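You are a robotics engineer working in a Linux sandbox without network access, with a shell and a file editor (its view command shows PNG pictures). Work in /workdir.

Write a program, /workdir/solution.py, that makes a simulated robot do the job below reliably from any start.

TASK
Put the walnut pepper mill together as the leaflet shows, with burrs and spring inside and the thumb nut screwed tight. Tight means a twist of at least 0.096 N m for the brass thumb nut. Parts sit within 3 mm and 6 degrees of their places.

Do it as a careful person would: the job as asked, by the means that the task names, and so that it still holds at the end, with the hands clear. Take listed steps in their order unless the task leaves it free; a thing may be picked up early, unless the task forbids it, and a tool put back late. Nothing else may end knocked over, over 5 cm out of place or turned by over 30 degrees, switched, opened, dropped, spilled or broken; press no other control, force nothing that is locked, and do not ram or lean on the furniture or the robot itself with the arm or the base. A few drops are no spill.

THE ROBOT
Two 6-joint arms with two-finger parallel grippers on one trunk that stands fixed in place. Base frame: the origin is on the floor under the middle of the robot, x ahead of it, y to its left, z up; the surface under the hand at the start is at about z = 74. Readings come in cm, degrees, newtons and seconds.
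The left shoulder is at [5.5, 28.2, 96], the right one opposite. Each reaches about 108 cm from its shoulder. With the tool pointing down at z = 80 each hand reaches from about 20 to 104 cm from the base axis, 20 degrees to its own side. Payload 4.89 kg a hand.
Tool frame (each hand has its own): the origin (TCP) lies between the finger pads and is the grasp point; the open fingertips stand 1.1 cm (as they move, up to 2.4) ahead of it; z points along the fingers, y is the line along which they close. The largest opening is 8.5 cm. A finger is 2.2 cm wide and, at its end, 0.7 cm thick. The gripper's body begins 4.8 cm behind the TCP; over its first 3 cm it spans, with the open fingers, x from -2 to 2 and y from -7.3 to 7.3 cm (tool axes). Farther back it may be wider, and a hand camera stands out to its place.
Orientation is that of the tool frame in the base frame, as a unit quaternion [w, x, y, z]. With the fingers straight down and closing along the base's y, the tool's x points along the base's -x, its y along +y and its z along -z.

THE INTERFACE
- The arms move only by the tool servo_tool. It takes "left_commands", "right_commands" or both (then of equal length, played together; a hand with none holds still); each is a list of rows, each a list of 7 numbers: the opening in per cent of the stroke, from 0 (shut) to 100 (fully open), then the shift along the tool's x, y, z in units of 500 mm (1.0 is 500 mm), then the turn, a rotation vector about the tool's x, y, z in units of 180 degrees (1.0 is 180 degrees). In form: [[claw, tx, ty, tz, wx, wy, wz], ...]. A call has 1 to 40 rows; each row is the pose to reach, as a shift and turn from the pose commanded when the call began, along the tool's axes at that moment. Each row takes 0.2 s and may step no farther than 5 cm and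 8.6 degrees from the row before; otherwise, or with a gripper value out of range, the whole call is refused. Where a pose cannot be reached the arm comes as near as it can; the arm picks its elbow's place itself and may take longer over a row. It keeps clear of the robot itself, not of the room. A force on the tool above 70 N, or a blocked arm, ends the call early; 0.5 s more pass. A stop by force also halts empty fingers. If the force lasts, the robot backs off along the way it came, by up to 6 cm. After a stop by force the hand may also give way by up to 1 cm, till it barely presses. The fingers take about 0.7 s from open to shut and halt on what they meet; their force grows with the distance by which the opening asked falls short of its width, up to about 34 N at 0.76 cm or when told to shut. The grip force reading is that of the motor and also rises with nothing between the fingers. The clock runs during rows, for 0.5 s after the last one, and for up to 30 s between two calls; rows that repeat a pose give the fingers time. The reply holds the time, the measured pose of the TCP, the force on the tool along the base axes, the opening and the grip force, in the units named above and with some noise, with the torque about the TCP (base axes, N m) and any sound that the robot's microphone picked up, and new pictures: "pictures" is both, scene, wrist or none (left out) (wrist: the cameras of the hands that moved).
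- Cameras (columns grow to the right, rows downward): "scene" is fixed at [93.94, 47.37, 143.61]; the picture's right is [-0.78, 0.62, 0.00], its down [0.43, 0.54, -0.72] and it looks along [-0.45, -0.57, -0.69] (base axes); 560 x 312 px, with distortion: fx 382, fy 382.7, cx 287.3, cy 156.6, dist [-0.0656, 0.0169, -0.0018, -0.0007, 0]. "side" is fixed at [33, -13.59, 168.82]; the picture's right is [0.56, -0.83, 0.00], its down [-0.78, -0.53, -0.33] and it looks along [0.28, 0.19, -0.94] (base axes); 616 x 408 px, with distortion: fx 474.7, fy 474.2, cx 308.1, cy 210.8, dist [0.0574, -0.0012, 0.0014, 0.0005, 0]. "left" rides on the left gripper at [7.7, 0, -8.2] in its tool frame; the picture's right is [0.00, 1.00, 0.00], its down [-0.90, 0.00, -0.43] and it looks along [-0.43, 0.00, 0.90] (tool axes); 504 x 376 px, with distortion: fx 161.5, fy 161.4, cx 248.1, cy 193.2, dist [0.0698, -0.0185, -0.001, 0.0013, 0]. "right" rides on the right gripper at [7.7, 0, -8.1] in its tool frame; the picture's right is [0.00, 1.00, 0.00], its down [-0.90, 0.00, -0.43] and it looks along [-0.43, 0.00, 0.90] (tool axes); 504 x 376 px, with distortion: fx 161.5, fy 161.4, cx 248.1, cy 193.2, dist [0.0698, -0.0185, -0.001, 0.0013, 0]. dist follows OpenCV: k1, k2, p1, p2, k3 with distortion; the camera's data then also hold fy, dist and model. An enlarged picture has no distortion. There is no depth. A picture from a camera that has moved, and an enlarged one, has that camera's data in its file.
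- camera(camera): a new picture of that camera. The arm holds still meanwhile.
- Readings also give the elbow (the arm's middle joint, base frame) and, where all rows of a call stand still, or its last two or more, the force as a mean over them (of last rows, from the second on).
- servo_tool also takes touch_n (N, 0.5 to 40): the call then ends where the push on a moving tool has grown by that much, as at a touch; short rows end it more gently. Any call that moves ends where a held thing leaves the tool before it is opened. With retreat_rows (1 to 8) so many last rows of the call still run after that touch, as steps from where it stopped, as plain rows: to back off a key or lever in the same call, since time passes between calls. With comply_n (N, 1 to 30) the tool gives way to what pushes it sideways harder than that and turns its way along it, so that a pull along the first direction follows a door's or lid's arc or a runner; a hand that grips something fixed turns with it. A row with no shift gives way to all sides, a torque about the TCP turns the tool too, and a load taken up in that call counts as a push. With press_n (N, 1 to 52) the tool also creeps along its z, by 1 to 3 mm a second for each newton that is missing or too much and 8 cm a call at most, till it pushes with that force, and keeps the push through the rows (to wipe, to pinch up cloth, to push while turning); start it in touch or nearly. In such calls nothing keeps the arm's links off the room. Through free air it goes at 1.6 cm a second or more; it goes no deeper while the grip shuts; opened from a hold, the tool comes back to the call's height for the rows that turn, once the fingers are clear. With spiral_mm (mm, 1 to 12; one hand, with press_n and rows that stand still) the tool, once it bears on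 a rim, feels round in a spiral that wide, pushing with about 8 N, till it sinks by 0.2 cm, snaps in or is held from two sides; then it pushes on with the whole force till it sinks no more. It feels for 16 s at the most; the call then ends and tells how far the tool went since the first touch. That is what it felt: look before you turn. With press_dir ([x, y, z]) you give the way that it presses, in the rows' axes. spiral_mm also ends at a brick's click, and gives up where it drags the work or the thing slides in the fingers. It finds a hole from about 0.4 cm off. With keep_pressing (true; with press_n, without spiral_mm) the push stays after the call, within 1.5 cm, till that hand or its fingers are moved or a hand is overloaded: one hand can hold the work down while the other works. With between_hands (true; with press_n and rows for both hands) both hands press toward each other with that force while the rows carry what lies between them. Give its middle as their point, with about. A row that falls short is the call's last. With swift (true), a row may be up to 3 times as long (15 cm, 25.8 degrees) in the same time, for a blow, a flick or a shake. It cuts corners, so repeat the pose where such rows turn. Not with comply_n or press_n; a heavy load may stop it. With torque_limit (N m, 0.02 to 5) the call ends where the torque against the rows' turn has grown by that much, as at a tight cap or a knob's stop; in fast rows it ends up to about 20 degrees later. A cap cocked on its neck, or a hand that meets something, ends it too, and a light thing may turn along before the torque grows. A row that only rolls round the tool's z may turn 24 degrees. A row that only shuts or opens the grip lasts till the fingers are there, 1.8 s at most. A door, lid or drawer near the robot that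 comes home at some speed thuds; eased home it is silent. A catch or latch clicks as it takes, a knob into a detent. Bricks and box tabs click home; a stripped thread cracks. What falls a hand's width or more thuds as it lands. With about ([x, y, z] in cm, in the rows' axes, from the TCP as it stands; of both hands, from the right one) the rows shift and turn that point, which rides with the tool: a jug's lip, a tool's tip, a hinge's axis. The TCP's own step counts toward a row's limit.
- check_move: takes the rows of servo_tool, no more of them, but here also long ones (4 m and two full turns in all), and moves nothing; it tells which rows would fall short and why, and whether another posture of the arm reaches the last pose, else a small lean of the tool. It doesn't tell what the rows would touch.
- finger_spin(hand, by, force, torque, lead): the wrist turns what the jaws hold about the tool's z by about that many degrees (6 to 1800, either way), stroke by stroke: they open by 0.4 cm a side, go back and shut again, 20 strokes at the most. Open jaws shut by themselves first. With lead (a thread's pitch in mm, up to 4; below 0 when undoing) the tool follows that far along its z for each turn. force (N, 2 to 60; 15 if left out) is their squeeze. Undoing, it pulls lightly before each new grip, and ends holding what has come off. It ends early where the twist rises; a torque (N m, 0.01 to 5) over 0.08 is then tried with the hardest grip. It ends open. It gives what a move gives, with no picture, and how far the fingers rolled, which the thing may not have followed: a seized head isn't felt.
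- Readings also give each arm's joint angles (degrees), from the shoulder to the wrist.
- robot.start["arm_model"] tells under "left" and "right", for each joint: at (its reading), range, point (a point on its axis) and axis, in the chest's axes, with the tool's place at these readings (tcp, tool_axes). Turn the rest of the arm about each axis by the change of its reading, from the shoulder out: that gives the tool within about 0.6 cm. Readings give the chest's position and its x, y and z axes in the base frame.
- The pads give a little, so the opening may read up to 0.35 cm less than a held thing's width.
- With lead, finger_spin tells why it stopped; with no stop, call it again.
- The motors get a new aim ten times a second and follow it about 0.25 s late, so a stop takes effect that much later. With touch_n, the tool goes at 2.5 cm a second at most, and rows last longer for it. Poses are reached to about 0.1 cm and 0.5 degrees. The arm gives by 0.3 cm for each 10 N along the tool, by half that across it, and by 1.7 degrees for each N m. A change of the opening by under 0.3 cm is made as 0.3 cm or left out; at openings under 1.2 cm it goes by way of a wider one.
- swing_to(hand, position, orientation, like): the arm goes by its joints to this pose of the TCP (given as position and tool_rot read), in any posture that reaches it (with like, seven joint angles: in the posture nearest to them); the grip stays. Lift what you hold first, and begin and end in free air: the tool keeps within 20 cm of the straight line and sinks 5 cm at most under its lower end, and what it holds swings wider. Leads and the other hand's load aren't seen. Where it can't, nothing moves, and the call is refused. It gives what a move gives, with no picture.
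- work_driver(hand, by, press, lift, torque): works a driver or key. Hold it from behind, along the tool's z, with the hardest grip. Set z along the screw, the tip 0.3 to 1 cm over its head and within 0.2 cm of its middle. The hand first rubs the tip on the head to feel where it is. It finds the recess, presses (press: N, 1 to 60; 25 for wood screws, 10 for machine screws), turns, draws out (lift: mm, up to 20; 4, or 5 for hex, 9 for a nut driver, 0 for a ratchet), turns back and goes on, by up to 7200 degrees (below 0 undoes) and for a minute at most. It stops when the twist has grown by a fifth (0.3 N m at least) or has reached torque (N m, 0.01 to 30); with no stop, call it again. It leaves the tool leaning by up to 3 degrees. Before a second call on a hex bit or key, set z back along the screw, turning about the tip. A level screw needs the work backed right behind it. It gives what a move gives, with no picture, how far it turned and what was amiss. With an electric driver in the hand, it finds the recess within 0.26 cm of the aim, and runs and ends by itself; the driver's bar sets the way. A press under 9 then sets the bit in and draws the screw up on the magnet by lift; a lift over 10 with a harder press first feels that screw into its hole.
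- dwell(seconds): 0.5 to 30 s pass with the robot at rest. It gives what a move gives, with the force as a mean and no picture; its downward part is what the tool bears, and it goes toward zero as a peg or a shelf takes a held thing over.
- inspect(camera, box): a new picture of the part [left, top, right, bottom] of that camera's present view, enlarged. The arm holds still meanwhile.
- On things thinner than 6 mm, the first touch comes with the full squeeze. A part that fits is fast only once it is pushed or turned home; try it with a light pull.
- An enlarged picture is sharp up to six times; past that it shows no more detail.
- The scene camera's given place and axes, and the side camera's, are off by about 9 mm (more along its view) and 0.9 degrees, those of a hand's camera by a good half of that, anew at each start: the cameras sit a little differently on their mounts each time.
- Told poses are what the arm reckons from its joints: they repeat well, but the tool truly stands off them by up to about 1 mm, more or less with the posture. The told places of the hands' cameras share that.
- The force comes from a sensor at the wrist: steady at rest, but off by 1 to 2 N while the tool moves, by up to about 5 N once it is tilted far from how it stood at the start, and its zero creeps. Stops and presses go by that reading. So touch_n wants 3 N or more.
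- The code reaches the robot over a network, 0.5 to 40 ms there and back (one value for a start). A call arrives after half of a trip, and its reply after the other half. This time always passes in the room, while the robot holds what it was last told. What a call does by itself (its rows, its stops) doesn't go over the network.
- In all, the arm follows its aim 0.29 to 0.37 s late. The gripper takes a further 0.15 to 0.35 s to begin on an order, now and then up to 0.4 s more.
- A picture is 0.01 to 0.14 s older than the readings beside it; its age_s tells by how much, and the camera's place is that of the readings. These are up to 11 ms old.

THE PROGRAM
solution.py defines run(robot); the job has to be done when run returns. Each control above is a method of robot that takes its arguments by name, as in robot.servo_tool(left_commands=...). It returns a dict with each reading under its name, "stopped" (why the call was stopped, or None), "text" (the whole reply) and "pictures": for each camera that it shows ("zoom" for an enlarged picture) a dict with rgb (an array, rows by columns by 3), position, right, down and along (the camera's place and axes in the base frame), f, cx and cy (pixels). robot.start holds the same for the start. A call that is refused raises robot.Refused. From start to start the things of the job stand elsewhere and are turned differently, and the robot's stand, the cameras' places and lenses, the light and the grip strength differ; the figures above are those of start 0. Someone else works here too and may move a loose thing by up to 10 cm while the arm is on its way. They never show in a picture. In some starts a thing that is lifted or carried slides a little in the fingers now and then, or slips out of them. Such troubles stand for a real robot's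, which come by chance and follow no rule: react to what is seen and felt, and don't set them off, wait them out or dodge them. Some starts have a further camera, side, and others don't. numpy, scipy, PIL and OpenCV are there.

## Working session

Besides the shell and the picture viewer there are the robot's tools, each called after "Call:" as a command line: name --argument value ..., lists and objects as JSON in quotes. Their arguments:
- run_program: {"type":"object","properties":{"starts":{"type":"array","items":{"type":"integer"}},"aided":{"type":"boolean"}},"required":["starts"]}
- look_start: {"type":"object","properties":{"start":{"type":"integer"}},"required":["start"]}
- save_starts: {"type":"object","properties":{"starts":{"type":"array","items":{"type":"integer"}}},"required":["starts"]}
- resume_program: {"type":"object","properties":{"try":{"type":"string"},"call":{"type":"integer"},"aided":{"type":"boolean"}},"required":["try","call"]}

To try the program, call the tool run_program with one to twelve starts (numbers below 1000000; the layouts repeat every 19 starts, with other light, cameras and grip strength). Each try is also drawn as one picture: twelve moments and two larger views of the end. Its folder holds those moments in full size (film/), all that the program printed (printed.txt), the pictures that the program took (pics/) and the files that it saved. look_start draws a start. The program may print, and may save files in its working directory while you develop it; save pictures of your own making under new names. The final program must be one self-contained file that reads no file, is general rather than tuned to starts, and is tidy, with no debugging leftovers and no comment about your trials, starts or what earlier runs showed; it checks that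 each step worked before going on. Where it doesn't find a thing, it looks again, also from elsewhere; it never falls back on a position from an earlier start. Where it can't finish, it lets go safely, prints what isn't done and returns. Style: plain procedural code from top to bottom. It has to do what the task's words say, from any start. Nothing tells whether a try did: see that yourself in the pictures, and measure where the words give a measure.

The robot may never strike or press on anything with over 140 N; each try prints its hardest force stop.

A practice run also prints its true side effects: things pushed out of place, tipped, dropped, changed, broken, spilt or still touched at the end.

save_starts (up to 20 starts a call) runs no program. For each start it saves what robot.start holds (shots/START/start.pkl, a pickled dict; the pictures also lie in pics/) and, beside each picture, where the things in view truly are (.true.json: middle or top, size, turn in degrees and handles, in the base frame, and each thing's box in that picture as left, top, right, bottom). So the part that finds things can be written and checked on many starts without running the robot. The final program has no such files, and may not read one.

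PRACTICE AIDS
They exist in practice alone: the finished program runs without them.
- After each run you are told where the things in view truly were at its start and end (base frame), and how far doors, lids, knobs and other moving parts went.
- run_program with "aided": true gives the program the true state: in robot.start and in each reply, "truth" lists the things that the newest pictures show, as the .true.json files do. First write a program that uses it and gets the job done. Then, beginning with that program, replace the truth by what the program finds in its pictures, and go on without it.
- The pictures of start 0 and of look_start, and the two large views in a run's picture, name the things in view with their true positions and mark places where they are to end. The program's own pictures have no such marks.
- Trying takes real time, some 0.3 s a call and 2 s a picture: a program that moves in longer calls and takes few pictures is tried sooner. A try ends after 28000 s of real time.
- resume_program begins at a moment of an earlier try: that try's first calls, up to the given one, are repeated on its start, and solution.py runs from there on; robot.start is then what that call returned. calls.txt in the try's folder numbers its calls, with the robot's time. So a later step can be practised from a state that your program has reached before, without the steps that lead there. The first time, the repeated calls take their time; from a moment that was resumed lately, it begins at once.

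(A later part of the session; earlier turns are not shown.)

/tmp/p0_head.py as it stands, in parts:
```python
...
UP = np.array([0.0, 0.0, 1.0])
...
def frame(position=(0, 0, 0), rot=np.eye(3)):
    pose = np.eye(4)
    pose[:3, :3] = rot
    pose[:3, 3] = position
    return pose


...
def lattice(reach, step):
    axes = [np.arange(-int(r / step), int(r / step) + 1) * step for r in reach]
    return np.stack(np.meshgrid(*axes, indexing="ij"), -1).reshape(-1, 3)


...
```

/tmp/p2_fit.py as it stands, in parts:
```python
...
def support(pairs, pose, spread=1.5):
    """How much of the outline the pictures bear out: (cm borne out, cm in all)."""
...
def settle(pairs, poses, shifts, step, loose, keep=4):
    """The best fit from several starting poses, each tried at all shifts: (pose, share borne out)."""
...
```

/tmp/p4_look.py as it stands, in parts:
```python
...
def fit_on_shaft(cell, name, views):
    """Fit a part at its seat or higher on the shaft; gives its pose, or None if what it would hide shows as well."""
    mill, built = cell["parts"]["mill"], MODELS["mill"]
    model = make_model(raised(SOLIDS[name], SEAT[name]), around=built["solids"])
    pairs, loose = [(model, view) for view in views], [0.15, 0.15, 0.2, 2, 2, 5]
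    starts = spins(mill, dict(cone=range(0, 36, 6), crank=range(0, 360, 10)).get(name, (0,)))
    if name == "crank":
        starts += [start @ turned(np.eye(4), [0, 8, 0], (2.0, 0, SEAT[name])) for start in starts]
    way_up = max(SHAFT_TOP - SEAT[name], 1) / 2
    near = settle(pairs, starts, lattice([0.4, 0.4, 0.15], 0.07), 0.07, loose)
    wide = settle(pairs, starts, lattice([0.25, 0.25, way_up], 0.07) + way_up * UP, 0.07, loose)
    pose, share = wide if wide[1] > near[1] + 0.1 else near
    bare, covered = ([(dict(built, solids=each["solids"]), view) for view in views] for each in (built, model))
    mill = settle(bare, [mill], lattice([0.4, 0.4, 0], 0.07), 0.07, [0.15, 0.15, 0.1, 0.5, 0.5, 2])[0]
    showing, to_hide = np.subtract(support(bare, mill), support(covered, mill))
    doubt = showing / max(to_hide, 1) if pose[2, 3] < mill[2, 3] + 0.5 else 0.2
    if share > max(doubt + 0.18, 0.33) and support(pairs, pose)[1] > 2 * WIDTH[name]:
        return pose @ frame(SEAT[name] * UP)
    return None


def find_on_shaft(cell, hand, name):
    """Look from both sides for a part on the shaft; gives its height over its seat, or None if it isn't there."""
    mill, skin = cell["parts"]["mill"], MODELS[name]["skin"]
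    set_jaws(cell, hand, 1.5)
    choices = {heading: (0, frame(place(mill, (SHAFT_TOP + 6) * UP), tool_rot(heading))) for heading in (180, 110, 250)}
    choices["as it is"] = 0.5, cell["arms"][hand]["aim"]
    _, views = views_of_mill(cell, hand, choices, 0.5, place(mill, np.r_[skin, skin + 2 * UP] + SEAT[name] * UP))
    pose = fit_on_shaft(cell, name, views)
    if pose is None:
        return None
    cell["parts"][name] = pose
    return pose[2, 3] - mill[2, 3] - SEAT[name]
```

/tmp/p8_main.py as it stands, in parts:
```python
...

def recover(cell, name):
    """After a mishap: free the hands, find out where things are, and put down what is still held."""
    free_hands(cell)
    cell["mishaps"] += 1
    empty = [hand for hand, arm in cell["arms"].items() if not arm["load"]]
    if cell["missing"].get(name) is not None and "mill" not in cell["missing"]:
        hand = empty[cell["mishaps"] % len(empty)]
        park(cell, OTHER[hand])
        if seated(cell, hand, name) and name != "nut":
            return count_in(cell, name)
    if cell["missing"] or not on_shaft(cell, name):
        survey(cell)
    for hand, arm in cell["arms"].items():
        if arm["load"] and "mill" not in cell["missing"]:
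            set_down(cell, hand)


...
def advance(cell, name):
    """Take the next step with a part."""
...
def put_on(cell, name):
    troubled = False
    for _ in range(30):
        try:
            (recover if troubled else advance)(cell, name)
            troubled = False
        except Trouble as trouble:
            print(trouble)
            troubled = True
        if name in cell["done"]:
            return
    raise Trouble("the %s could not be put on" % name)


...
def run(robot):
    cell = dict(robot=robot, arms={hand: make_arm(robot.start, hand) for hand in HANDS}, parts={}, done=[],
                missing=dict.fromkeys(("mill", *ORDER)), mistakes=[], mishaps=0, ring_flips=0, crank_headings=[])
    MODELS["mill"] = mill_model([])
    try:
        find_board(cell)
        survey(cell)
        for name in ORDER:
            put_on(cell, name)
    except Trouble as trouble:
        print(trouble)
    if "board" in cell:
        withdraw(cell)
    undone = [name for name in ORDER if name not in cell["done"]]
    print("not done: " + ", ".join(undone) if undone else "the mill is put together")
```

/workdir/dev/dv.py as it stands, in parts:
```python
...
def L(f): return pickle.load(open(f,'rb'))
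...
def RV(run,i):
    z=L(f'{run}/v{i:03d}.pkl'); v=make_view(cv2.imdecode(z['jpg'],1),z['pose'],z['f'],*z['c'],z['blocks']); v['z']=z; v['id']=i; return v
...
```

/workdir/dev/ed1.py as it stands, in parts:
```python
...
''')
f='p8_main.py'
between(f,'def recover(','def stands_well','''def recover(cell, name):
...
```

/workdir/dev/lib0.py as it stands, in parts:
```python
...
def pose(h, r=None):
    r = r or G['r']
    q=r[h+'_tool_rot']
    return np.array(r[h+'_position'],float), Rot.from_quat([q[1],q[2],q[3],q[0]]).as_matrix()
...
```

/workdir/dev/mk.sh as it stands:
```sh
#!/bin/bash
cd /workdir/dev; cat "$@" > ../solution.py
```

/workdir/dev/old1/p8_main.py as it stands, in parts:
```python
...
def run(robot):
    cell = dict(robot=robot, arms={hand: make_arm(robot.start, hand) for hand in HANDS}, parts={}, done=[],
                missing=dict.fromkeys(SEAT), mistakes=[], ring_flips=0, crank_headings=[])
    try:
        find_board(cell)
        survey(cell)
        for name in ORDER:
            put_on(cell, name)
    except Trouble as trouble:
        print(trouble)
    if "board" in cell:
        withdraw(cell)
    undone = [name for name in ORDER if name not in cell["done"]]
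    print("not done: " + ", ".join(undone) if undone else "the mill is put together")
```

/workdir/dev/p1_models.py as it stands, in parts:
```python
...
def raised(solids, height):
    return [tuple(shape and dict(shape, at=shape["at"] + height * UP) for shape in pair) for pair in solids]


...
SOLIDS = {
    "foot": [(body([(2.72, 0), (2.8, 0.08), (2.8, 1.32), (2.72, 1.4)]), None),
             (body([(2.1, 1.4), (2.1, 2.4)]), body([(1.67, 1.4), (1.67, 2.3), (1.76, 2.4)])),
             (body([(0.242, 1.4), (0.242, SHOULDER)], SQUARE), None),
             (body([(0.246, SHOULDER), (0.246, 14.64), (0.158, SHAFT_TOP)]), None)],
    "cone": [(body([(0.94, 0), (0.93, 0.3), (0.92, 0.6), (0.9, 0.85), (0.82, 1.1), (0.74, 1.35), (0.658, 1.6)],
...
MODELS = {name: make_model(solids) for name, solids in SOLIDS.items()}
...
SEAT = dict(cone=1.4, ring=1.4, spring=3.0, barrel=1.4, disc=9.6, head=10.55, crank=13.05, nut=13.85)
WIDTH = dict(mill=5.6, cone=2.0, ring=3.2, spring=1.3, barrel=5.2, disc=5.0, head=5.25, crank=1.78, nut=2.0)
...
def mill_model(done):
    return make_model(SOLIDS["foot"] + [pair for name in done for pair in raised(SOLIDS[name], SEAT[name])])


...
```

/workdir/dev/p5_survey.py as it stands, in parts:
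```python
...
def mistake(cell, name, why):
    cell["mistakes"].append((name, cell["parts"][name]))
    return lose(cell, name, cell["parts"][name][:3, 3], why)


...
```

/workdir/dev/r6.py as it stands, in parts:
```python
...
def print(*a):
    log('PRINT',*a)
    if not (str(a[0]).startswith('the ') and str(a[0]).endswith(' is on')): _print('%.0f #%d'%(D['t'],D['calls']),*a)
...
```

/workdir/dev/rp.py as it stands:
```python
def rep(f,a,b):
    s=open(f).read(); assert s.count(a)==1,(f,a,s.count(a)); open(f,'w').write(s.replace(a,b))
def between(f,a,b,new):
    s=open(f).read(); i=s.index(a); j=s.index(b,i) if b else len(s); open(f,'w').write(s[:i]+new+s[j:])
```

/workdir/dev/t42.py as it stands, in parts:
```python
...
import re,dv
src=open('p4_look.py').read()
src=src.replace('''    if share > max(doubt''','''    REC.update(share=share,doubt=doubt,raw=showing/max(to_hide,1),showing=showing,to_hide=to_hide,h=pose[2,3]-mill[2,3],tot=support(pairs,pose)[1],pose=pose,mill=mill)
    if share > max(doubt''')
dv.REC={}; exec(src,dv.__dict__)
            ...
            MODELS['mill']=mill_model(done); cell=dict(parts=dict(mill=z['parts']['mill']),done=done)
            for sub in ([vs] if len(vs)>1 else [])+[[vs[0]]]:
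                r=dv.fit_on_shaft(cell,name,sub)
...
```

```bash
cd /workdir/dev; cat > t43.py <<'E'
import pickle,sys,numpy as np
R=sum([pickle.load(open(f,'rb')) for f in sys.argv[1:]],[])
for n in ("cone", "ring", "spring", "barrel", "disc", "head", "crank", "nut"):
  for nv in (2,1):
    for truth in (True,False):
        r=[x for x in R if x['name']==n and x['truth']==truth and len(x['ids'])==nv]
        if not r: continue
        f=lambda k:'%.2f..%.2f'%(min(x[k] for x in r),max(x[k] for x in r))
        for x in r: x['m']=x['share']-x['doubt']
        print('%-6s %d %-5s n=%2d wrong %d share %s raw %s margin %s h %s hide %s'%(n,nv,truth,len(r),sum(x['said']!=truth for x in r),f('share'),f('raw'),f('m'),f('h'),f('to_hide')))
E
python t43.py os1.pkl; cat d1.txt
```

```text
cone   2 True  n=10 wrong 0 share 0.51..0.63 raw 0.09..0.24 margin 0.30..0.48 h 0.03..0.09 hide 3.17..4.05
cone   2 False n= 3 wrong 0 share 0.00..0.19 raw 0.00..0.71 margin -0.55..0.00 h -0.11..0.11 hide 0.00..4.02
cone   1 True  n=10 wrong 0 share 0.50..0.69 raw 0.06..0.27 margin 0.33..0.50 h -0.09..0.32 hide 1.52..2.04
cone   1 False n= 3 wrong 0 share 0.00..0.23 raw 0.00..0.64 margin -0.44..0.00 h -0.13..0.39 hide 0.00..2.23
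ring   2 True  n=10 wrong 0 share 0.57..0.65 raw 0.19..0.24 margin 0.34..0.43 h 0.03..0.10 hide 24.38..25.78
ring   2 False n=11 wrong 0 share 0.30..0.34 raw 0.43..0.56 margin -0.23..-0.10 h -0.07..0.14 hide 21.00..25.65
ring   1 True  n=10 wrong 0 share 0.58..0.67 raw 0.16..0.26 margin 0.34..0.46 h -0.02..0.21 hide 11.38..13.01
ring   1 False n=11 wrong 5 share 0.36..0.47 raw 0.49..0.61 margin -0.20..0.27 h 0.08..0.62 hide 8.56..12.57
spring 2 True  n=10 wrong 0 share 0.52..0.68 raw 0.11..0.19 margin 0.36..0.55 h -0.05..0.09 hide 7.28..8.37
spring 2 False n=13 wrong 0 share 0.20..0.27 raw 0.37..0.63 margin -0.39..-0.13 h -0.35..0.25 hide 6.47..9.24
spring 1 True  n=10 wrong 0 share 0.48..0.69 raw 0.10..0.20 margin 0.32..0.55 h -0.16..0.30 hide 3.03..4.78
spring 1 False n=13 wrong 0 share 0.23..0.31 raw 0.40..0.65 margin -0.37..-0.15 h -0.19..0.25 hide 3.07..5.14
barrel 2 True  n=10 wrong 0 share 0.67..0.74 raw 0.09..0.12 margin 0.57..0.63 h -0.03..-0.00 hide 207.64..214.57
barrel 2 False n=11 wrong 0 share 0.13..0.18 raw 0.53..0.63 margin -0.48..-0.39 h -0.21..0.36 hide 208.84..231.19
barrel 1 True  n=10 wrong 0 share 0.66..0.76 raw 0.10..0.14 margin 0.52..0.65 h -0.16..0.03 hide 104.81..109.39
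barrel 1 False n=11 wrong 0 share 0.13..0.20 raw 0.51..0.66 margin -0.48..-0.36 h -0.30..0.11 hide 100.96..114.85
disc   2 True  n=10 wrong 0 share 0.62..0.76 raw 0.04..0.08 margin 0.56..0.69 h -0.09..0.01 hide 66.14..79.85
disc   2 False n=12 wrong 0 share 0.19..0.50 raw 0.42..0.57 margin -0.24..-0.04 h -0.19..-0.07 hide 67.24..95.81
disc   1 True  n=10 wrong 0 share 0.61..0.79 raw 0.03..0.09 margin 0.55..0.71 h -0.43..0.10 hide 34.37..39.56
disc   1 False n=13 wrong 5 share 0.18..0.73 raw 0.12..0.59 margin 0.06..0.26 h -0.05..0.49 hide 34.78..40.46
head   2 True  n=10 wrong 0 share 0.56..0.68 raw 0.10..0.15 margin 0.44..0.55 h 0.05..0.12 hide 99.94..102.91
head   2 False n=12 wrong 0 share 0.17..0.24 raw 0.55..0.70 margin -0.47..-0.35 h -0.24..0.14 hide 81.30..103.19
head   1 True  n=10 wrong 0 share 0.61..0.77 raw 0.11..0.17 margin 0.47..0.64 h -0.13..0.14 hide 51.06..53.23
head   1 False n=13 wrong 0 share 0.18..0.25 raw 0.58..0.69 margin -0.49..-0.37 h -0.35..0.26 hide 41.26..52.30
crank  2 True  n=10 wrong 0 share 0.52..0.71 raw 0.02..0.15 margin 0.37..0.69 h 0.35..0.53 hide 10.08..22.05
crank  2 False n=11 wrong 0 share 0.09..0.17 raw 0.45..0.64 margin -0.53..-0.06 h 0.17..0.63 hide 9.71..20.46
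crank  1 True  n=10 wrong 0 share 0.54..0.72 raw 0.02..0.09 margin 0.40..0.70 h -0.02..0.51 hide 5.10..8.16
crank  1 False n=11 wrong 0 share 0.11..0.26 raw 0.43..0.65 margin -0.51..-0.05 h 0.03..0.60 hide 4.49..16.08
nut    2 True  n= 9 wrong 0 share 0.56..0.71 raw 0.10..0.16 margin 0.40..0.58 h -0.03..0.05 hide 40.78..44.72
nut    2 False n= 4 wrong 0 share 0.20..0.30 raw 0.22..0.26 margin -0.05..0.07 h -0.28..-0.01 hide 44.17..45.83
nut    1 True  n= 9 wrong 0 share 0.64..0.77 raw 0.11..0.20 margin 0.46..0.63 h -0.16..0.19 hide 20.88..23.48
nut    1 False n= 4 wrong 1 share 0.30..0.36 raw 0.18..0.46 margin -0.16..0.18 h -0.28..-0.05 hide 21.65..22.37
5 5 PRINT the mill is put together | t 1123 calls 340 cpu 91 moves spring barrel barrel crank nut nut slips 1
      1 x !! room -2.41 left [63.111  2.065 77.072] crank w 1.8091211277635353
      1 x !! room -2.14 left [63.111  2.065 77.072] None w 3.0091211277635352
11 11 PRINT the mill is put together | t 1241 calls 395 cpu 116 moves mill cone cone ring ring ring head head crank slips 2
16 16 PRINT the mill is put together | t 978 calls 293 cpu 60 moves spring head head slips 1
12 12 PRINT the mill is put together | t 879 calls 254 cpu 42 moves head slips 1
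18 18 PRINT the mill is put together | t 990 calls 294 cpu 52 moves spring disc slips 2
```

```bash
cd /workdir/dev; cat > ed5.py <<'E'
from rp import *
between('p4_look.py','''    bare, covered = (''','''def find_on_shaft''','''    mill = settle([(built, view) for view in views], [mill], lattice([0.4, 0.4, 0], 0.07), 0.07,
                  [0.15, 0.15, 0.1, 0.5, 0.5, 2])[0]
    covered = dict(built, solids=built["solids"] + raised(SOLIDS[name], SEAT[name] + pose[2, 3] - mill[2, 3]))
    showing, to_hide = np.subtract(*(support([(each, view) for view in views], mill) for each in (built, covered)))
    doubt = showing / to_hide if to_hide > 1 else 0.2
    if share > max(doubt + 0.18, 0.33) and support(pairs, pose)[1] > 2 * WIDTH[name]:
        return pose @ frame(SEAT[name] * UP)
    return None


''')
E
cp p4_look.py p4.bak; python ed5.py; cat > t44.py <<'E'
from dv import *
import dv
src=open('p4_look.py').read()
src=src.replace('''    if share > max(doubt''','''    REC.update(share=share,doubt=doubt,raw=showing/max(to_hide,1),showing=showing,to_hide=to_hide,h=pose[2,3]-mill[2,3],tot=support(pairs,pose)[1],pose=pose,mill=mill)
    if share > max(doubt''')
dv.REC={}; exec(src,dv.__dict__)
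out=[]
for x in L('os1.pkl'):
    if len(x['ids'])==1 and x['name'] in ('ring','disc','nut','cone','crank') :
        MODELS['mill']=mill_model(x['done']); cell=dict(parts=dict(mill=x['mill0']),done=x['done'])
        r=dv.fit_on_shaft(cell,x['name'],[RV(x['run'],i) for i in x['ids']])
        out.append(dict(x,**dv.REC,said=r is not None))
        if out[-1]['said']!=x['truth']: print(x['run'],x['ids'],x['name'],{k:round(dv.REC[k],2) for k in ('share','doubt','h','to_hide')})
pickle.dump(out,open('os2.pkl','wb'))
E
OMP_NUM_THREADS=1 python t44.py; python t43.py os2.pkl; cat d1.txt | tail -5
```

```text
../runs/025_start43 [123] disc {'share': np.float64(0.72), 'doubt': np.float64(0.53), 'h': np.float64(0.3), 'to_hide': np.float64(44.07)}
../runs/025_start43 [211] nut {'share': np.float64(0.36), 'doubt': np.float64(0.18), 'h': np.float64(-0.05), 'to_hide': np.float64(22.24)}
cone   1 True  n=10 wrong 0 share 0.50..0.69 raw 0.07..0.27 margin 0.33..0.48 h -0.09..0.32 hide 1.52..2.36
cone   1 False n= 3 wrong 0 share 0.00..0.23 raw 0.00..0.66 margin -0.44..-0.20 h -0.13..0.39 hide 0.00..2.64
ring   1 True  n=10 wrong 0 share 0.58..0.67 raw 0.17..0.26 margin 0.33..0.46 h -0.02..0.21 hide 11.38..14.97
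ring   1 False n=11 wrong 0 share 0.36..0.47 raw 0.48..0.64 margin -0.19..-0.08 h 0.08..0.62 hide 12.20..15.28
disc   1 True  n=10 wrong 0 share 0.61..0.79 raw 0.03..0.17 margin 0.45..0.71 h -0.43..0.10 hide 14.42..43.62
disc   1 False n=13 wrong 1 share 0.18..0.73 raw 0.12..0.67 margin -0.00..0.19 h -0.05..0.49 hide 34.62..45.00
crank  1 True  n=10 wrong 0 share 0.54..0.72 raw 0.02..0.09 margin 0.49..0.69 h -0.02..0.51 hide 5.47..8.97
crank  1 False n=11 wrong 0 share 0.11..0.26 raw 0.40..0.64 margin -0.49..-0.19 h 0.03..0.60 hide 4.65..16.63
nut    1 True  n= 9 wrong 0 share 0.64..0.77 raw 0.08..0.21 margin 0.44..0.65 h -0.16..0.19 hide 20.13..22.73
nut    1 False n= 4 wrong 1 share 0.30..0.36 raw 0.18..0.43 margin -0.13..0.18 h -0.28..-0.05 hide 20.62..22.46
16 16 PRINT the mill is put together | t 978 calls 293 cpu 60 moves spring head head slips 1
12 12 PRINT the mill is put together | t 879 calls 254 cpu 42 moves head slips 1
18 18 PRINT the mill is put together | t 990 calls 294 cpu 52 moves spring disc slips 2
2 2 PRINT the mill is put together | t 972 calls 292 cpu 51 moves crank nut slips 2
3 3 PRINT the mill is put together | t 1010 calls 304 cpu 70 moves spring crank nut nut slips 1
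```

```bash
cd /workdir/dev; cat > ed5.py <<'E'
from rp import *
rep('p4_look.py','share > max(doubt + 0.18, 0.33)','share > max(doubt + (0.18 if len(views) > 1 else 0.26), 0.33)')
rep('p8_main.py','''def recover(cell, name):''','''def recover(cell, name, mishaps):''')
rep('p8_main.py','''    cell["mishaps"] += 1
    empty = [hand for hand, arm in cell["arms"].items() if not arm["load"]]
    if cell["missing"].get(name) is not None and "mill" not in cell["missing"]:
        hand = empty[cell["mishaps"] % len(empty)]
''','''    if cell["missing"].get(name) is not None and "mill" not in cell["missing"]:
        empty = [hand for hand, arm in cell["arms"].items() if not arm["load"]]
        hand = empty[(mishaps + (cell["parts"]["mill"][1, 3] > 0)) % len(empty)]
''')
between('p8_main.py','''    troubled = False
    for _ in range(30):''','''        if name in cell["done"]:''','''    mishaps, troubled = 0, False
    for _ in range(30):
        try:
            if troubled:
                recover(cell, name, mishaps)
            else:
                advance(cell, name)
            troubled = False
        except Trouble as trouble:
            print(trouble)
            mishaps, troubled = mishaps + 1, True
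''')
rep('p8_main.py','mistakes=[], mishaps=0, ring_flips','mistakes=[], ring_flips')
E
python ed5.py; export OMP_NUM_THREADS=1; sed -i 's/for sub in (\[vs\] if len(vs)>1 else \[\])+\[\[vs\[0\]\]\]:/for sub in [vs]:/' t42.py; (python t42.py os3.pkl 024 &) ; python t42.py os4.pkl 025; sleep 5; python t43.py os3.pkl os4.pkl; cat d1.txt | tail -3
```

```text
cone   2 True  n=16 wrong 0 share 0.51..0.63 raw 0.06..0.24 margin 0.30..0.50 h 0.03..0.10 hide 3.16..4.19
cone   2 False n= 3 wrong 0 share 0.00..0.19 raw 0.00..0.71 margin -0.55..-0.20 h -0.11..0.11 hide 0.00..4.37
ring   2 True  n=16 wrong 0 share 0.57..0.68 raw 0.18..0.25 margin 0.34..0.47 h 0.03..0.10 hide 24.13..26.25
ring   2 False n=20 wrong 0 share 0.28..0.35 raw 0.43..0.60 margin -0.31..-0.10 h -0.07..0.19 hide 22.48..28.55
spring 2 True  n=16 wrong 0 share 0.50..0.68 raw 0.11..0.23 margin 0.35..0.55 h -0.05..0.09 hide 7.28..9.40
spring 2 False n=19 wrong 0 share 0.20..0.27 raw 0.39..0.63 margin -0.39..-0.17 h -0.35..0.25 hide 5.82..9.01
barrel 2 True  n=16 wrong 0 share 0.64..0.74 raw 0.09..0.13 margin 0.53..0.63 h -0.04..0.01 hide 207.20..214.04
barrel 2 False n=17 wrong 0 share 0.13..0.18 raw 0.54..0.62 margin -0.48..-0.39 h -0.21..0.36 hide 206.14..222.54
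disc   2 True  n=16 wrong 0 share 0.62..0.76 raw 0.03..0.08 margin 0.57..0.69 h -0.09..0.01 hide 70.00..82.81
disc   2 False n=20 wrong 0 share 0.19..0.50 raw 0.40..0.57 margin -0.21..0.07 h -0.19..0.16 hide 73.17..109.88
disc   1 False n= 1 wrong 0 share 0.66..0.66 raw 0.51..0.51 margin 0.14..0.14 h 0.45..0.45 hide 41.47..41.47
head   2 True  n=16 wrong 0 share 0.49..0.69 raw 0.10..0.14 margin 0.37..0.57 h -0.10..0.13 hide 96.71..103.83
head   2 False n=18 wrong 0 share 0.16..0.24 raw 0.53..0.71 margin -0.48..-0.35 h -0.24..0.14 hide 88.00..112.82
head   1 False n= 1 wrong 0 share 0.19..0.19 raw 0.60..0.60 margin -0.41..-0.41 h 0.26..0.26 hide 44.48..44.48
crank  2 True  n=15 wrong 0 share 0.52..0.71 raw 0.04..0.15 margin 0.37..0.64 h 0.35..0.54 hide 11.19..23.70
crank  2 False n=20 wrong 0 share 0.09..0.17 raw 0.32..0.66 margin -0.54..-0.18 h -0.13..0.63 hide 11.57..23.02
nut    2 True  n=14 wrong 0 share 0.56..0.71 raw 0.10..0.16 margin 0.40..0.58 h -0.03..0.05 hide 41.51..46.30
nut    2 False n= 4 wrong 0 share 0.20..0.30 raw 0.20..0.25 margin -0.05..0.10 h -0.28..-0.01 hide 41.18..46.44
      1 x !! room -3.19 right [61.576  9.957 76.796] crank w 6.329999999999998
      1 x !! room -1.59 right [61.576  9.957 76.796] None w 7.529999999999999
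4 4 PRINT the mill is put together | t 893 calls 259 cpu 62 moves cone cone slips 0
```

```bash
cd /workdir/dev; ./mk.sh p[0-9]_*.py dbg.py r6.py
```

```text
(no output)
```

Call:
run_program --starts '[62,81,58,59,60,61,63,64,65,66]' --aided true

```text
start 62: the program ran to its end; ended at 1889 s after 484 calls; force stops 0; side effects: pm foot is still touched; picture: runs/027_start62/film.png
truly, at the start (base frame, cm): mill foot middle [73.9, 13.2, 82.6], turned 138.0 degrees; white cone burr middle [59.0, -7.0, 76.0], turned -144.0 degrees; grey ring burr middle [50.1, -11.1, 74.9], turned -14.0 degrees; steel spring middle [73.3, -4.9, 76.4], turned 161.0 degrees; walnut barrel middle [65.8, 22.8, 79.6], turned 13.0 degrees; brass bearing disc middle [72.9, -28.0, 75.7], turned 5.0 degrees; walnut mill head middle [64.9, -21.7, 76.4], turned -101.0 degrees; brass crank middle [50.1, 7.5, 75.9], turned -163.0 degrees; brass thumb nut middle [48.2, -16.2, 74.9], turned -82.0 degrees; grey plastic board middle [65.8, -3.8, 74.6], turned -90.0 degrees
truly, at the end (base frame, cm): mill foot middle [51.9, 46.1, 101.1], turned -28.0 degrees; white cone burr middle [64.9, 49.7, 74.9], turned -173.0 degrees; grey ring burr middle [50.1, -11.1, 74.9], turned -14.0 degrees; steel spring middle [73.3, -4.9, 76.4], turned 161.0 degrees; walnut barrel middle [64.3, 22.6, 79.6], turned 5.0 degrees; brass bearing disc middle [72.9, -28.0, 75.7], turned 5.0 degrees; walnut mill head middle [64.9, -21.7, 76.4], turned -101.0 degrees; brass crank middle [50.1, 7.5, 75.9], turned -163.0 degrees; brass thumb nut middle [48.2, -16.2, 74.9], turned -82.0 degrees; herb rub tin middle [38.8, 61.5, 75.2], turned -79.0 degrees; brown gift box right inner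 wall middle [39.5, 70.8, 74.1], turned to -0.0 degrees (shut 90.0, open 0.0); brown gift box right wall top middle [39.5, 73.8, 74.1], turned to -0.0 degrees (shut 90.0, open 0.0); brown gift box right outer wall middle [39.5, 76.9, 74.1], turned to -0.0 degrees (shut 90.0, open 0.0); brown gift box right back ear middle [47.3, 77.8, 74.1], turned to 0.0 degrees (shut 90.0, open 0.0)
truly, parts that move: brown gift box right inner wall turns from 90 (shut) to 0 (open) degrees: -0 at the start, -0 to -0 on the way, -0 at the end; brown gift box right wall top turns from 90 (shut) to 0 (open) degrees: -0 at the start, -0 to -0 on the way, -0 at the end; brown gift box right outer wall turns from 90 (shut) to 0 (open) degrees: -0 at the start, -0 to -0 on the way, -0 at the end; brown gift box right back ear turns from 90 (shut) to 0 (open) degrees: 0 at the start, 0 to 0 on the way, 0 at the end
179 #68 the fingers met something on their way to the mill
293 #101 the mill has slipped out of the fingers
382 #123 the mill is not where it was seen
480 #146 the mill is not where it was seen
576 #169 the mill is not where it was seen
677 #196 the left hand has no free way
747 #214 the left hand has no free way
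805 #229 the left hand has no free way
866 #244 the left hand has no free way
927 #259 the left hand has no free way
988 #274 the left hand has no free way
1050 #289 the left hand has no free way
1115 #304 the left hand has no free way
1177 #319 the left hand has no free way
1242 #334 the left hand has no free way
1309 #349 the left hand has no free way
1378 #364 the left hand has no free way
1443 #379 the left hand has no free way
1503 #394 the left hand has no free way
1568 #409 the left hand has no free way
1633 #424 the left hand has no free way
1700 #439 the left hand has no free way
1761 #454 the left hand has no free way
1825 #469 the left hand has no free way
1889 #484 the left hand has no free way
1889 #484 the ring could not be put on
1889 #484 the left hand has no free way
1889 #484 not done: ring, spring, barrel, disc, head, crank, nut

start 81: the program ran to its end; ended at 1565 s after 519 calls; force stops 0; side effects: none; picture: runs/027_start81/film.png
truly, at the start (base frame, cm): mill foot middle [73.9, 13.2, 82.6], turned 138.0 degrees; white cone burr middle [59.0, -7.0, 76.0], turned -144.0 degrees; grey ring burr middle [50.1, -11.1, 74.9], turned -14.0 degrees; steel spring middle [73.3, -4.9, 76.4], turned 161.0 degrees; walnut barrel middle [65.8, 22.8, 79.6], turned 13.0 degrees; brass bearing disc middle [72.9, -28.0, 75.7], turned 5.0 degrees; walnut mill head middle [64.9, -21.7, 76.4], turned -101.0 degrees; brass crank middle [50.1, 7.5, 75.9], turned -163.0 degrees; brass thumb nut middle [48.2, -16.2, 74.9], turned -82.0 degrees; grey plastic board middle [65.8, -3.8, 74.6], turned -90.0 degrees
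truly, at the end (base frame, cm): mill foot middle [74.1, 12.9, 82.6], turned 138.0 degrees; white cone burr middle [74.1, 12.9, 77.4], turned 48.0 degrees; grey ring burr middle [74.1, 12.9, 77.5], turned -120.0 degrees; steel spring middle [74.1, 12.9, 79.4], turned -39.0 degrees; walnut barrel middle [74.1, 12.9, 81.0], turned -4.0 degrees; brass bearing disc middle [74.1, 12.9, 85.3], turned -90.0 degrees; walnut mill head middle [74.1, 12.9, 87.0], turned 152.0 degrees; brass crank middle [72.4, 11.2, 89.3], turned -134.0 degrees; brass thumb nut middle [74.1, 12.9, 90.1], turned 145.0 degrees; herb rub tin middle [38.8, 61.5, 75.2], turned -79.0 degrees; brown gift box right inner wall middle [39.5, 70.8, 74.1], turned to -0.0 degrees (shut 90.0, open 0.0); brown gift box right wall top middle [39.5, 73.8, 74.1], turned to -0.0 degrees (shut 90.0, open 0.0); brown gift box right outer wall middle [39.5, 76.9, 74.1], turned to -0.0 degrees (shut 90.0, open 0.0); brown gift box right back ear middle [47.3, 77.8, 74.1], turned to 0.0 degrees (shut 90.0, open 0.0)
truly, parts that move: brown gift box right inner wall turns from 90 (shut) to 0 (open) degrees: -0 at the start, -0 to -0 on the way, -0 at the end; brown gift box right wall top turns from 90 (shut) to 0 (open) degrees: -0 at the start, -0 to -0 on the way, -0 at the end; brown gift box right outer wall turns from 90 (shut) to 0 (open) degrees: -0 at the start, -0 to -0 on the way, -0 at the end; brown gift box right back ear turns from 90 (shut) to 0 (open) degrees: 0 at the start, 0 to 0 on the way, 0 at the end
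354 #160 the disc has slipped out of the fingers
584 #253 the crank has slipped out of the fingers
695 #286 the crank has slipped out of the fingers
845 #339 the mill lies where no hand can get at it
894 #354 the mill lies where no hand can get at it
966 #370 the mill lies where no hand can get at it
1039 #386 the mill lies where no hand can get at it
1534 #506 the nut stands a twist of 0.34 N m
1565 #519 the mill is put together

start 58: the program ran to its end; ended at 1037 s after 377 calls; force stops 0; side effects: none; picture: runs/027_start58/film.png
truly, at the start (base frame, cm): mill foot middle [70.8, 15.9, 82.6], turned 173.0 degrees; white cone burr middle [50.0, 13.2, 76.0], turned -64.0 degrees; grey ring burr middle [43.4, 0.5, 74.9], turned 37.0 degrees; steel spring middle [62.9, -1.6, 76.4], turned 87.0 degrees; walnut barrel middle [65.9, 26.1, 79.6], turned 100.0 degrees; brass bearing disc middle [69.3, 2.4, 75.7], turned -41.0 degrees; walnut mill head middle [61.3, -22.9, 76.4], turned -17.0 degrees; brass crank middle [55.0, 8.0, 76.3], turned -33.0 degrees; brass thumb nut middle [43.4, 12.1, 74.9], turned -17.0 degrees; grey plastic board middle [60.9, 4.5, 74.6], turned -90.0 degrees; pepper mill leaflet middle [87.4, 0.3, 87.3], turned -90.0 degrees
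truly, at the end (base frame, cm): mill foot middle [70.7, 16.1, 82.6], turned 175.0 degrees; white cone burr middle [70.7, 16.2, 77.4], turned -95.0 degrees; grey ring burr middle [70.7, 16.2, 77.5], turned -28.0 degrees; steel spring middle [70.6, 16.2, 79.4], turned -9.0 degrees; walnut barrel middle [70.7, 16.1, 81.0], turned 101.0 degrees; brass bearing disc middle [70.7, 16.1, 85.3], turned -27.0 degrees; walnut mill head middle [70.8, 16.1, 87.0], turned 23.0 degrees; brass crank middle [68.3, 16.3, 89.3], turned 175.0 degrees; brass thumb nut middle [70.7, 16.1, 90.1], turned -131.0 degrees; herb rub tin middle [33.8, 66.5, 75.2], turned -79.0 degrees; brown gift box right inner wall middle [34.5, 75.8, 74.1], turned to -0.0 degrees (shut 90.0, open 0.0)
truly, parts that move: brown gift box right inner wall turns from 90 (shut) to 0 (open) degrees: -0 at the start, -0 to -0 on the way, -0 at the end
486 #235 the mill lies where no hand can get at it
536 #251 the mill lies where no hand can get at it
608 #267 the mill lies where no hand can get at it
1004 #364 the nut stands a twist of 0.25 N m
1037 #377 the mill is put together

start 59: the program ran to its end; ended at 889 s after 345 calls; force stops 0; side effects: none; picture: runs/027_start59/film.png
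truly, at the start (base frame, cm): mill foot middle [66.6, 17.9, 82.6], turned 52.0 degrees; white cone burr middle [58.7, 18.5, 76.0], turned 18.0 degrees; grey ring burr middle [55.0, 13.8, 75.5], turned 126.0 degrees; steel spring middle [75.9, 15.6, 76.4], turned 28.0 degrees; walnut barrel middle [70.2, 31.3, 79.6], turned -100.0 degrees; brass bearing disc middle [79.3, 5.8, 75.7], turned 90.0 degrees; walnut mill head middle [70.3, -5.9, 76.4], turned 146.0 degrees; brass crank middle [60.4, -12.3, 76.3], turned -158.0 degrees; brass thumb nut middle [56.7, 5.7, 76.1], turned -28.0 degrees; grey plastic board middle [70.5, 9.6, 74.6], turned -90.0 degrees; pepper mill leaflet middle [97.4, 7.6, 87.3], turned -90.0 degrees
truly, at the end (base frame, cm): mill foot middle [66.4, 17.7, 82.6], turned 52.0 degrees; white cone burr middle [66.3, 17.7, 77.4], turned 141.0 degrees; grey ring burr middle [66.3, 17.7, 77.5], turned 117.0 degrees; steel spring middle [66.2, 17.7, 79.4], turned -42.0 degrees; walnut barrel middle [66.3, 17.7, 81.0], turned -116.0 degrees; brass bearing disc middle [66.3, 17.7, 85.3], turned 95.0 degrees; walnut mill head middle [66.4, 17.7, 87.0], turned 167.0 degrees; brass crank middle [64.5, 19.1, 89.3], turned 142.0 degrees; brass thumb nut middle [66.4, 17.7, 90.1], turned 10.0 degrees; herb rub tin middle [43.8, 71.5, 75.2], turned -79.0 degrees
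277 #125 the barrel is not where it was seen
860 #332 the nut stands a twist of 0.19 N m
889 #345 the mill is put together

start 60: the program ran to its end; ended at 1042 s after 422 calls; force stops 0; side effects: none; picture: runs/027_start60/film.png
truly, at the start (base frame, cm): mill foot middle [61.7, -18.6, 82.6], turned -38.0 degrees; white cone burr middle [60.6, -5.9, 76.0], turned 178.0 degrees; grey ring burr middle [50.6, -13.5, 75.6], turned -123.0 degrees; steel spring middle [76.8, -19.6, 76.4], turned -38.0 degrees; walnut barrel middle [73.6, 13.9, 79.6], turned -13.0 degrees; brass bearing disc middle [71.0, -17.8, 75.7], turned 133.0 degrees; walnut mill head middle [76.8, -9.1, 76.4], turned 102.0 degrees; brass crank middle [54.9, -6.6, 76.3], turned 93.0 degrees; brass thumb nut middle [50.5, -3.0, 74.9], turned 4.0 degrees; grey plastic board middle [65.8, -12.0, 74.6], turned -90.0 degrees
truly, at the end (base frame, cm): mill foot middle [61.8, -18.5, 82.6], turned -40.0 degrees; white cone burr middle [61.8, -18.5, 77.4], turned 143.0 degrees; grey ring burr middle [61.8, -18.6, 77.5], turned -96.0 degrees; steel spring middle [61.8, -18.6, 79.4], turned -21.0 degrees; walnut barrel middle [61.7, -18.6, 81.0], turned 113.0 degrees; brass bearing disc middle [61.8, -18.6, 85.3], turned -174.0 degrees; walnut mill head middle [61.8, -18.6, 87.0], turned 92.0 degrees; brass crank middle [63.6, -20.1, 89.3], turned -42.0 degrees; brass thumb nut middle [61.8, -18.5, 90.1], turned 10.0 degrees; herb rub tin middle [38.8, 51.5, 75.2], turned -79.0 degrees; brown gift box right inner wall middle [39.5, 60.8, 74.1], turned to -0.0 degrees (shut 90.0, open 0.0); brown gift box right wall top middle [39.5, 63.8, 74.1], turned to -0.0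 degrees (shut 90.0, open 0.0); brown gift box right back ear middle [47.3, 67.8, 74.1], turned to 0.0 degrees (shut 90.0, open 0.0); brown gift box right outer wall middle [39.5, 66.9, 74.1], turned to -0.0 degrees (shut 90.0, open 0.0); brown gift box right lid wing middle [55.2, 68.8, 74.1], turned to 0.0 degrees (shut 90.0, open 0.0); brown gift box right front ear middle [31.7, 67.8, 74.1], turned to -0.0 degrees (shut 90.0, open 0.0)
truly, parts that move: brown gift box right inner wall turns from 90 (shut) to 0 (open) degrees: -0 at the start, -0 to -0 on the way, -0 at the end; brown gift box right wall top turns from 90 (shut) to 0 (open) degrees: -0 at the start, -0 to -0 on the way, -0 at the end; brown gift box right back ear turns from 90 (shut) to 0 (open) degrees: 0 at the start, 0 to 0 on the way, 0 at the end; brown gift box right outer wall turns from 90 (shut) to 0 (open) degrees: -0 at the start, -0 to -0 on the way, -0 at the end; brown gift box right lid wing turns from 90 (shut) to 0 (open) degrees: 0 at the start, 0 to 0 on the way, 0 at the end; brown gift box right front ear turns from 90 (shut) to 0 (open) degrees: -0 at the start, -0 to -0 on the way, -0 at the end
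85 #30 the cone is not where it was seen
298 #115 the spring is not where it was seen
1014 #409 the nut stands a twist of 0.21 N m
1042 #422 the mill is put together

start 61: the program ran to its end; ended at 1215 s after 459 calls; force stops 0; side effects: none; picture: runs/027_start61/film.png
truly, at the start (base frame, cm): mill foot middle [61.3, 1.3, 82.6], turned -90.0 degrees; white cone burr middle [55.6, -1.1, 76.0], turned 1.0 degrees; grey ring burr middle [53.7, 3.4, 76.1], turned 138.0 degrees; steel spring middle [77.2, -16.1, 76.4], turned 28.0 degrees; walnut barrel middle [66.0, 25.7, 79.6], turned 151.0 degrees; brass bearing disc middle [74.6, 5.1, 75.7], turned -112.0 degrees; walnut mill head middle [64.8, -16.3, 76.4], turned 177.0 degrees; brass crank middle [49.7, -8.9, 75.9], turned -125.0 degrees; brass thumb nut middle [55.8, -16.3, 76.1], turned 65.0 degrees; grey plastic board middle [64.8, 1.3, 74.6], turned -90.0 degrees
truly, at the end (base frame, cm): mill foot middle [61.2, 1.2, 82.6], turned -88.0 degrees; white cone burr middle [61.1, 1.2, 77.4], turned -2.0 degrees; grey ring burr middle [61.1, 1.2, 77.5], turned -71.0 degrees; steel spring middle [61.2, 1.3, 79.4], turned 77.0 degrees; walnut barrel middle [61.2, 1.2, 81.0], turned 120.0 degrees; brass bearing disc middle [61.2, 1.3, 85.3], turned -133.0 degrees; walnut mill head middle [61.2, 1.2, 87.0], turned -179.0 degrees; brass crank middle [61.1, 3.6, 89.3], turned 90.0 degrees; brass thumb nut middle [61.2, 1.2, 90.1], turned 38.0 degrees; herb rub tin middle [38.8, 61.5, 75.2], turned -79.0 degrees; brown gift box right inner wall middle [39.5, 70.8, 74.1], turned to -0.0 degrees (shut 90.0, open 0.0); brown gift box right wall top middle [39.5, 73.8, 74.1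], turned to -0.0 degrees (shut 90.0, open 0.0); brown gift box right outer wall middle [39.5, 76.9, 74.1], turned to -0.0 degrees (shut 90.0, open 0.0); brown gift box right back ear middle [47.3, 77.8, 74.1], turned to 0.0 degrees (shut 90.0, open 0.0)
truly, parts that move: brown gift box right inner wall turns from 90 (shut) to 0 (open) degrees: -0 at the start, -0 to -0 on the way, -0 at the end; brown gift box right wall top turns from 90 (shut) to 0 (open) degrees: -0 at the start, -0 to -0 on the way, -0 at the end; brown gift box right outer wall turns from 90 (shut) to 0 (open) degrees: -0 at the start, -0 to -0 on the way, -0 at the end; brown gift box right back ear turns from 90 (shut) to 0 (open) degrees: 0 at the start, 0 to 0 on the way, 0 at the end
399 #181 the disc has slipped out of the fingers
545 #242 the head has slipped out of the fingers
808 #347 the nut has slid too far in the fingers to be turned
1184 #446 the nut stands a twist of 0.18 N m
1215 #459 the mill is put together

start 63: the program ran to its end; ended at 1003 s after 387 calls; force stops 0; side effects: none; picture: runs/027_start63/film.png
truly, at the start (base frame, cm): mill foot middle [62.1, 18.9, 82.6], turned 75.0 degrees; white cone burr middle [50.3, -6.4, 74.8], turned -31.0 degrees; grey ring burr middle [52.4, 7.5, 76.1], turned 154.0 degrees; steel spring middle [77.4, 11.1, 76.4], turned -96.0 degrees; walnut barrel middle [76.1, 26.0, 79.6], turned 65.0 degrees; brass bearing disc middle [74.2, 5.2, 75.7], turned -85.0 degrees; walnut mill head middle [76.8, -5.4, 76.4], turned 149.0 degrees; brass crank middle [53.5, -15.9, 76.3], turned 31.0 degrees; brass thumb nut middle [53.5, -20.9, 76.1], turned 150.0 degrees; grey plastic board middle [65.8,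 3.0, 74.6], turned -90.0 degrees
truly, at the end (base frame, cm): mill foot middle [62.0, 19.1, 82.6], turned 81.0 degrees; white cone burr middle [62.0, 19.1, 77.4], turned -11.0 degrees; grey ring burr middle [62.0, 19.0, 77.5], turned -177.0 degrees; steel spring middle [62.0, 19.0, 79.4], turned -29.0 degrees; walnut barrel middle [62.0, 19.1, 81.0], turned 59.0 degrees; brass bearing disc middle [62.0, 19.1, 85.3], turned -75.0 degrees; walnut mill head middle [62.0, 19.0, 87.0], turned 170.0 degrees; brass crank middle [62.4, 21.4, 89.3], turned 81.0 degrees; brass thumb nut middle [62.0, 19.1, 90.1], turned 143.0 degrees; herb rub tin middle [38.8, 66.5, 75.2], turned -79.0 degrees; brown gift box right inner wall middle [39.5, 75.8, 74.1], turned to -0.0 degrees (shut 90.0, open 0.0)
truly, parts that move: brown gift box right inner wall turns from 90 (shut) to 0 (open) degrees: -0 at the start, -0 to -0 on the way, -0 at the end
225 #95 the spring is not where it was seen
388 #159 the barrel has slipped out of the fingers
974 #374 the nut stands a twist of 0.24 N m
1002 #387 the mill is put together

start 64: the program ran to its end; ended at 1147 s after 425 calls; force stops 0; side effects: none; picture: runs/027_start64/film.png
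truly, at the start (base frame, cm): mill foot middle [76.2, 4.6, 82.6], turned 22.0 degrees; white cone burr middle [49.8, -13.1, 74.8], turned -70.0 degrees; grey ring burr middle [58.7, -8.6, 76.1], turned -114.0 degrees; steel spring middle [78.2, -10.8, 76.4], turned 86.0 degrees; walnut barrel middle [59.8, 10.9, 79.6], turned 165.0 degrees; brass bearing disc middle [76.7, -28.6, 75.7], turned -76.0 degrees; walnut mill head middle [71.0, -5.7, 76.4], turned -170.0 degrees; brass crank middle [57.3, -21.7, 76.3], turned 0.0 degrees; brass thumb nut middle [50.1, -0.9, 74.9], turned -71.0 degrees; grey plastic board middle [65.8, -12.0, 74.6], turned -90.0 degrees; herb rub tin middle [38.8, 51.5, 75.2], turned -79.0 degrees; pepper mill leaflet middle [91.4, -14.2, 87.3], turned -90.0 degrees
truly, at the end (base frame, cm): mill foot middle [75.9, 4.8, 82.6], turned 24.0 degrees; white cone burr middle [75.9, 4.8, 77.4], turned 23.0 degrees; grey ring burr middle [75.9, 4.8, 77.5], turned 92.0 degrees; steel spring middle [75.8, 4.8, 79.4], turned -149.0 degrees; walnut barrel middle [75.9, 4.8, 81.0], turned 156.0 degrees; brass bearing disc middle [75.9, 4.9, 85.3], turned -30.0 degrees; walnut mill head middle [75.9, 4.8, 87.0], turned -175.0 degrees; brass crank middle [76.8, 2.6, 89.3], turned -70.0 degrees; brass thumb nut middle [75.9, 4.8, 90.1], turned -168.0 degrees; herb rub tin middle [38.8, 51.5, 75.2], turned -79.0 degrees; brown gift box right inner wall middle [39.5, 60.8, 74.1], turned to -0.0 degrees (shut 90.0, open 0.0); brown gift box right wall top middle [39.5, 63.8, 74.1], turned to -0.0 degrees (shut 90.0, open 0.0); brown gift box right back ear middle [47.3, 67.8, 74.1], turned to 0.0 degrees (shut 90.0, open 0.0); brown gift box right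 outer wall middle [39.5, 66.9, 74.1], turned to -0.0 degrees (shut 90.0, open 0.0); brown gift box right lid wing middle [55.2, 68.8, 74.1], turned to 0.0 degrees (shut 90.0, open 0.0); brown gift box right front ear middle [31.7, 67.8, 74.1], turned to -0.0 degrees (shut 90.0, open 0.0)
truly, parts that move: brown gift box right inner wall turns from 90 (shut) to 0 (open) degrees: -0 at the start, -0 to -0 on the way, -0 at the end; brown gift box right wall top turns from 90 (shut) to 0 (open) degrees: -0 at the start, -0 to -0 on the way, -0 at the end; brown gift box right back ear turns from 90 (shut) to 0 (open) degrees: 0 at the start, 0 to 0 on the way, 0 at the end; brown gift box right outer wall turns from 90 (shut) to 0 (open) degrees: -0 at the start, -0 to -0 on the way, -0 at the end; brown gift box right lid wing turns from 90 (shut) to 0 (open) degrees: 0 at the start, 0 to 0 on the way, 0 at the end; brown gift box right front ear turns from 90 (shut) to 0 (open) degrees: -0 at the start, -0 to -0 on the way, -0 at the end
237 #102 the spring has slipped out of the fingers
477 #202 the disc has slipped out of the fingers
1115 #412 the nut stands a twist of 0.21 N m
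1147 #425 the mill is put together

start 65: the program ran to its end; ended at 895 s after 368 calls; force stops 0; side effects: none; picture: runs/027_start65/film.png
truly, at the start (base frame, cm): mill foot middle [57.7, -2.4, 82.6], turned 165.0 degrees; white cone burr middle [48.9, 10.2, 76.0], turned 178.0 degrees; grey ring burr middle [49.4, 1.1, 76.1], turned 149.0 degrees; steel spring middle [69.5, -5.6, 76.4], turned 84.0 degrees; walnut barrel middle [57.9, 23.5, 79.6], turned 128.0 degrees; brass bearing disc middle [65.3, 10.6, 75.7], turned 68.0 degrees; walnut mill head middle [62.2, -21.0, 76.4], turned 57.0 degrees; brass crank middle [45.6, -11.9, 76.0], turned 155.0 degrees; brass thumb nut middle [44.2, 5.0, 74.9], turned 77.0 degrees; grey plastic board middle [60.8, 3.0, 74.6], turned -90.0 degrees; pepper mill leaflet middle [87.6, 3.4, 87.3], turned -90.0 degrees
truly, at the end (base frame, cm): mill foot middle [57.4, -2.4, 82.6], turned 164.0 degrees; white cone burr middle [57.4, -2.4, 77.4], turned 164.0 degrees; grey ring burr middle [57.4, -2.4, 77.5], turned 45.0 degrees; steel spring middle [57.3, -2.3, 79.4], turned 158.0 degrees; walnut barrel middle [57.4, -2.4, 81.0], turned 104.0 degrees; brass bearing disc middle [57.4, -2.3, 85.3], turned 36.0 degrees; walnut mill head middle [57.4, -2.3, 87.0], turned 88.0 degrees; brass crank middle [56.7, -4.7, 89.3], turned -107.0 degrees; brass thumb nut middle [57.4, -2.4, 90.1], turned 28.0 degrees; herb rub tin middle [33.8, 66.5, 75.2], turned -79.0 degrees; brown gift box right inner wall middle [34.5, 75.8, 74.1], turned to -0.0 degrees (shut 90.0, open 0.0)
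truly, parts that move: brown gift box right inner wall turns from 90 (shut) to 0 (open) degrees: -0 at the start, -0 to -0 on the way, -0 at the end
862 #355 the nut stands a twist of 0.23 N m
895 #368 the mill is put together

start 66: the program ran to its end; ended at 893 s after 357 calls; force stops 0; side effects: none; picture: runs/027_start66/film.png
truly, at the start (base frame, cm): mill foot middle [66.1, -15.3, 82.6], turned -157.0 degrees; white cone burr middle [58.2, 12.8, 76.0], turned 68.0 degrees; grey ring burr middle [64.3, 14.0, 76.1], turned -90.0 degrees; steel spring middle [80.9, -20.0, 76.4], turned -21.0 degrees; walnut barrel middle [73.3, 22.8, 79.6], turned -17.0 degrees; brass bearing disc middle [78.8, -0.5, 75.7], turned -140.0 degrees; walnut mill head middle [80.9, -14.3, 76.4], turned -96.0 degrees; brass crank middle [55.7, -24.6, 76.0], turned 11.0 degrees; brass thumb nut middle [57.2, -8.9, 76.1], turned -122.0 degrees; grey plastic board middle [70.8, -2.0, 74.6], turned -90.0 degrees; pepper mill leaflet middle [96.7, -6.2, 87.3], turned -91.0 degrees
truly, at the end (base frame, cm): mill foot middle [66.1, -15.3, 82.6], turned -154.0 degrees; white cone burr middle [66.1, -15.3, 77.4], turned 24.0 degrees; grey ring burr middle [66.1, -15.4, 77.5], turned 10.0 degrees; steel spring middle [66.2, -15.3, 79.4], turned -114.0 degrees; walnut barrel middle [66.1, -15.4, 81.0], turned 86.0 degrees; brass bearing disc middle [66.1, -15.4, 85.3], turned -154.0 degrees; walnut mill head middle [66.1, -15.4, 87.0], turned -98.0 degrees; brass crank middle [68.3, -14.3, 89.3], turned 24.0 degrees; brass thumb nut middle [66.1, -15.3, 90.1], turned 160.0 degrees; herb rub tin middle [43.8, 61.5, 75.2], turned -79.0 degrees
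864 #344 the nut stands a twist of 0.18 N m
893 #357 the mill is put together
```

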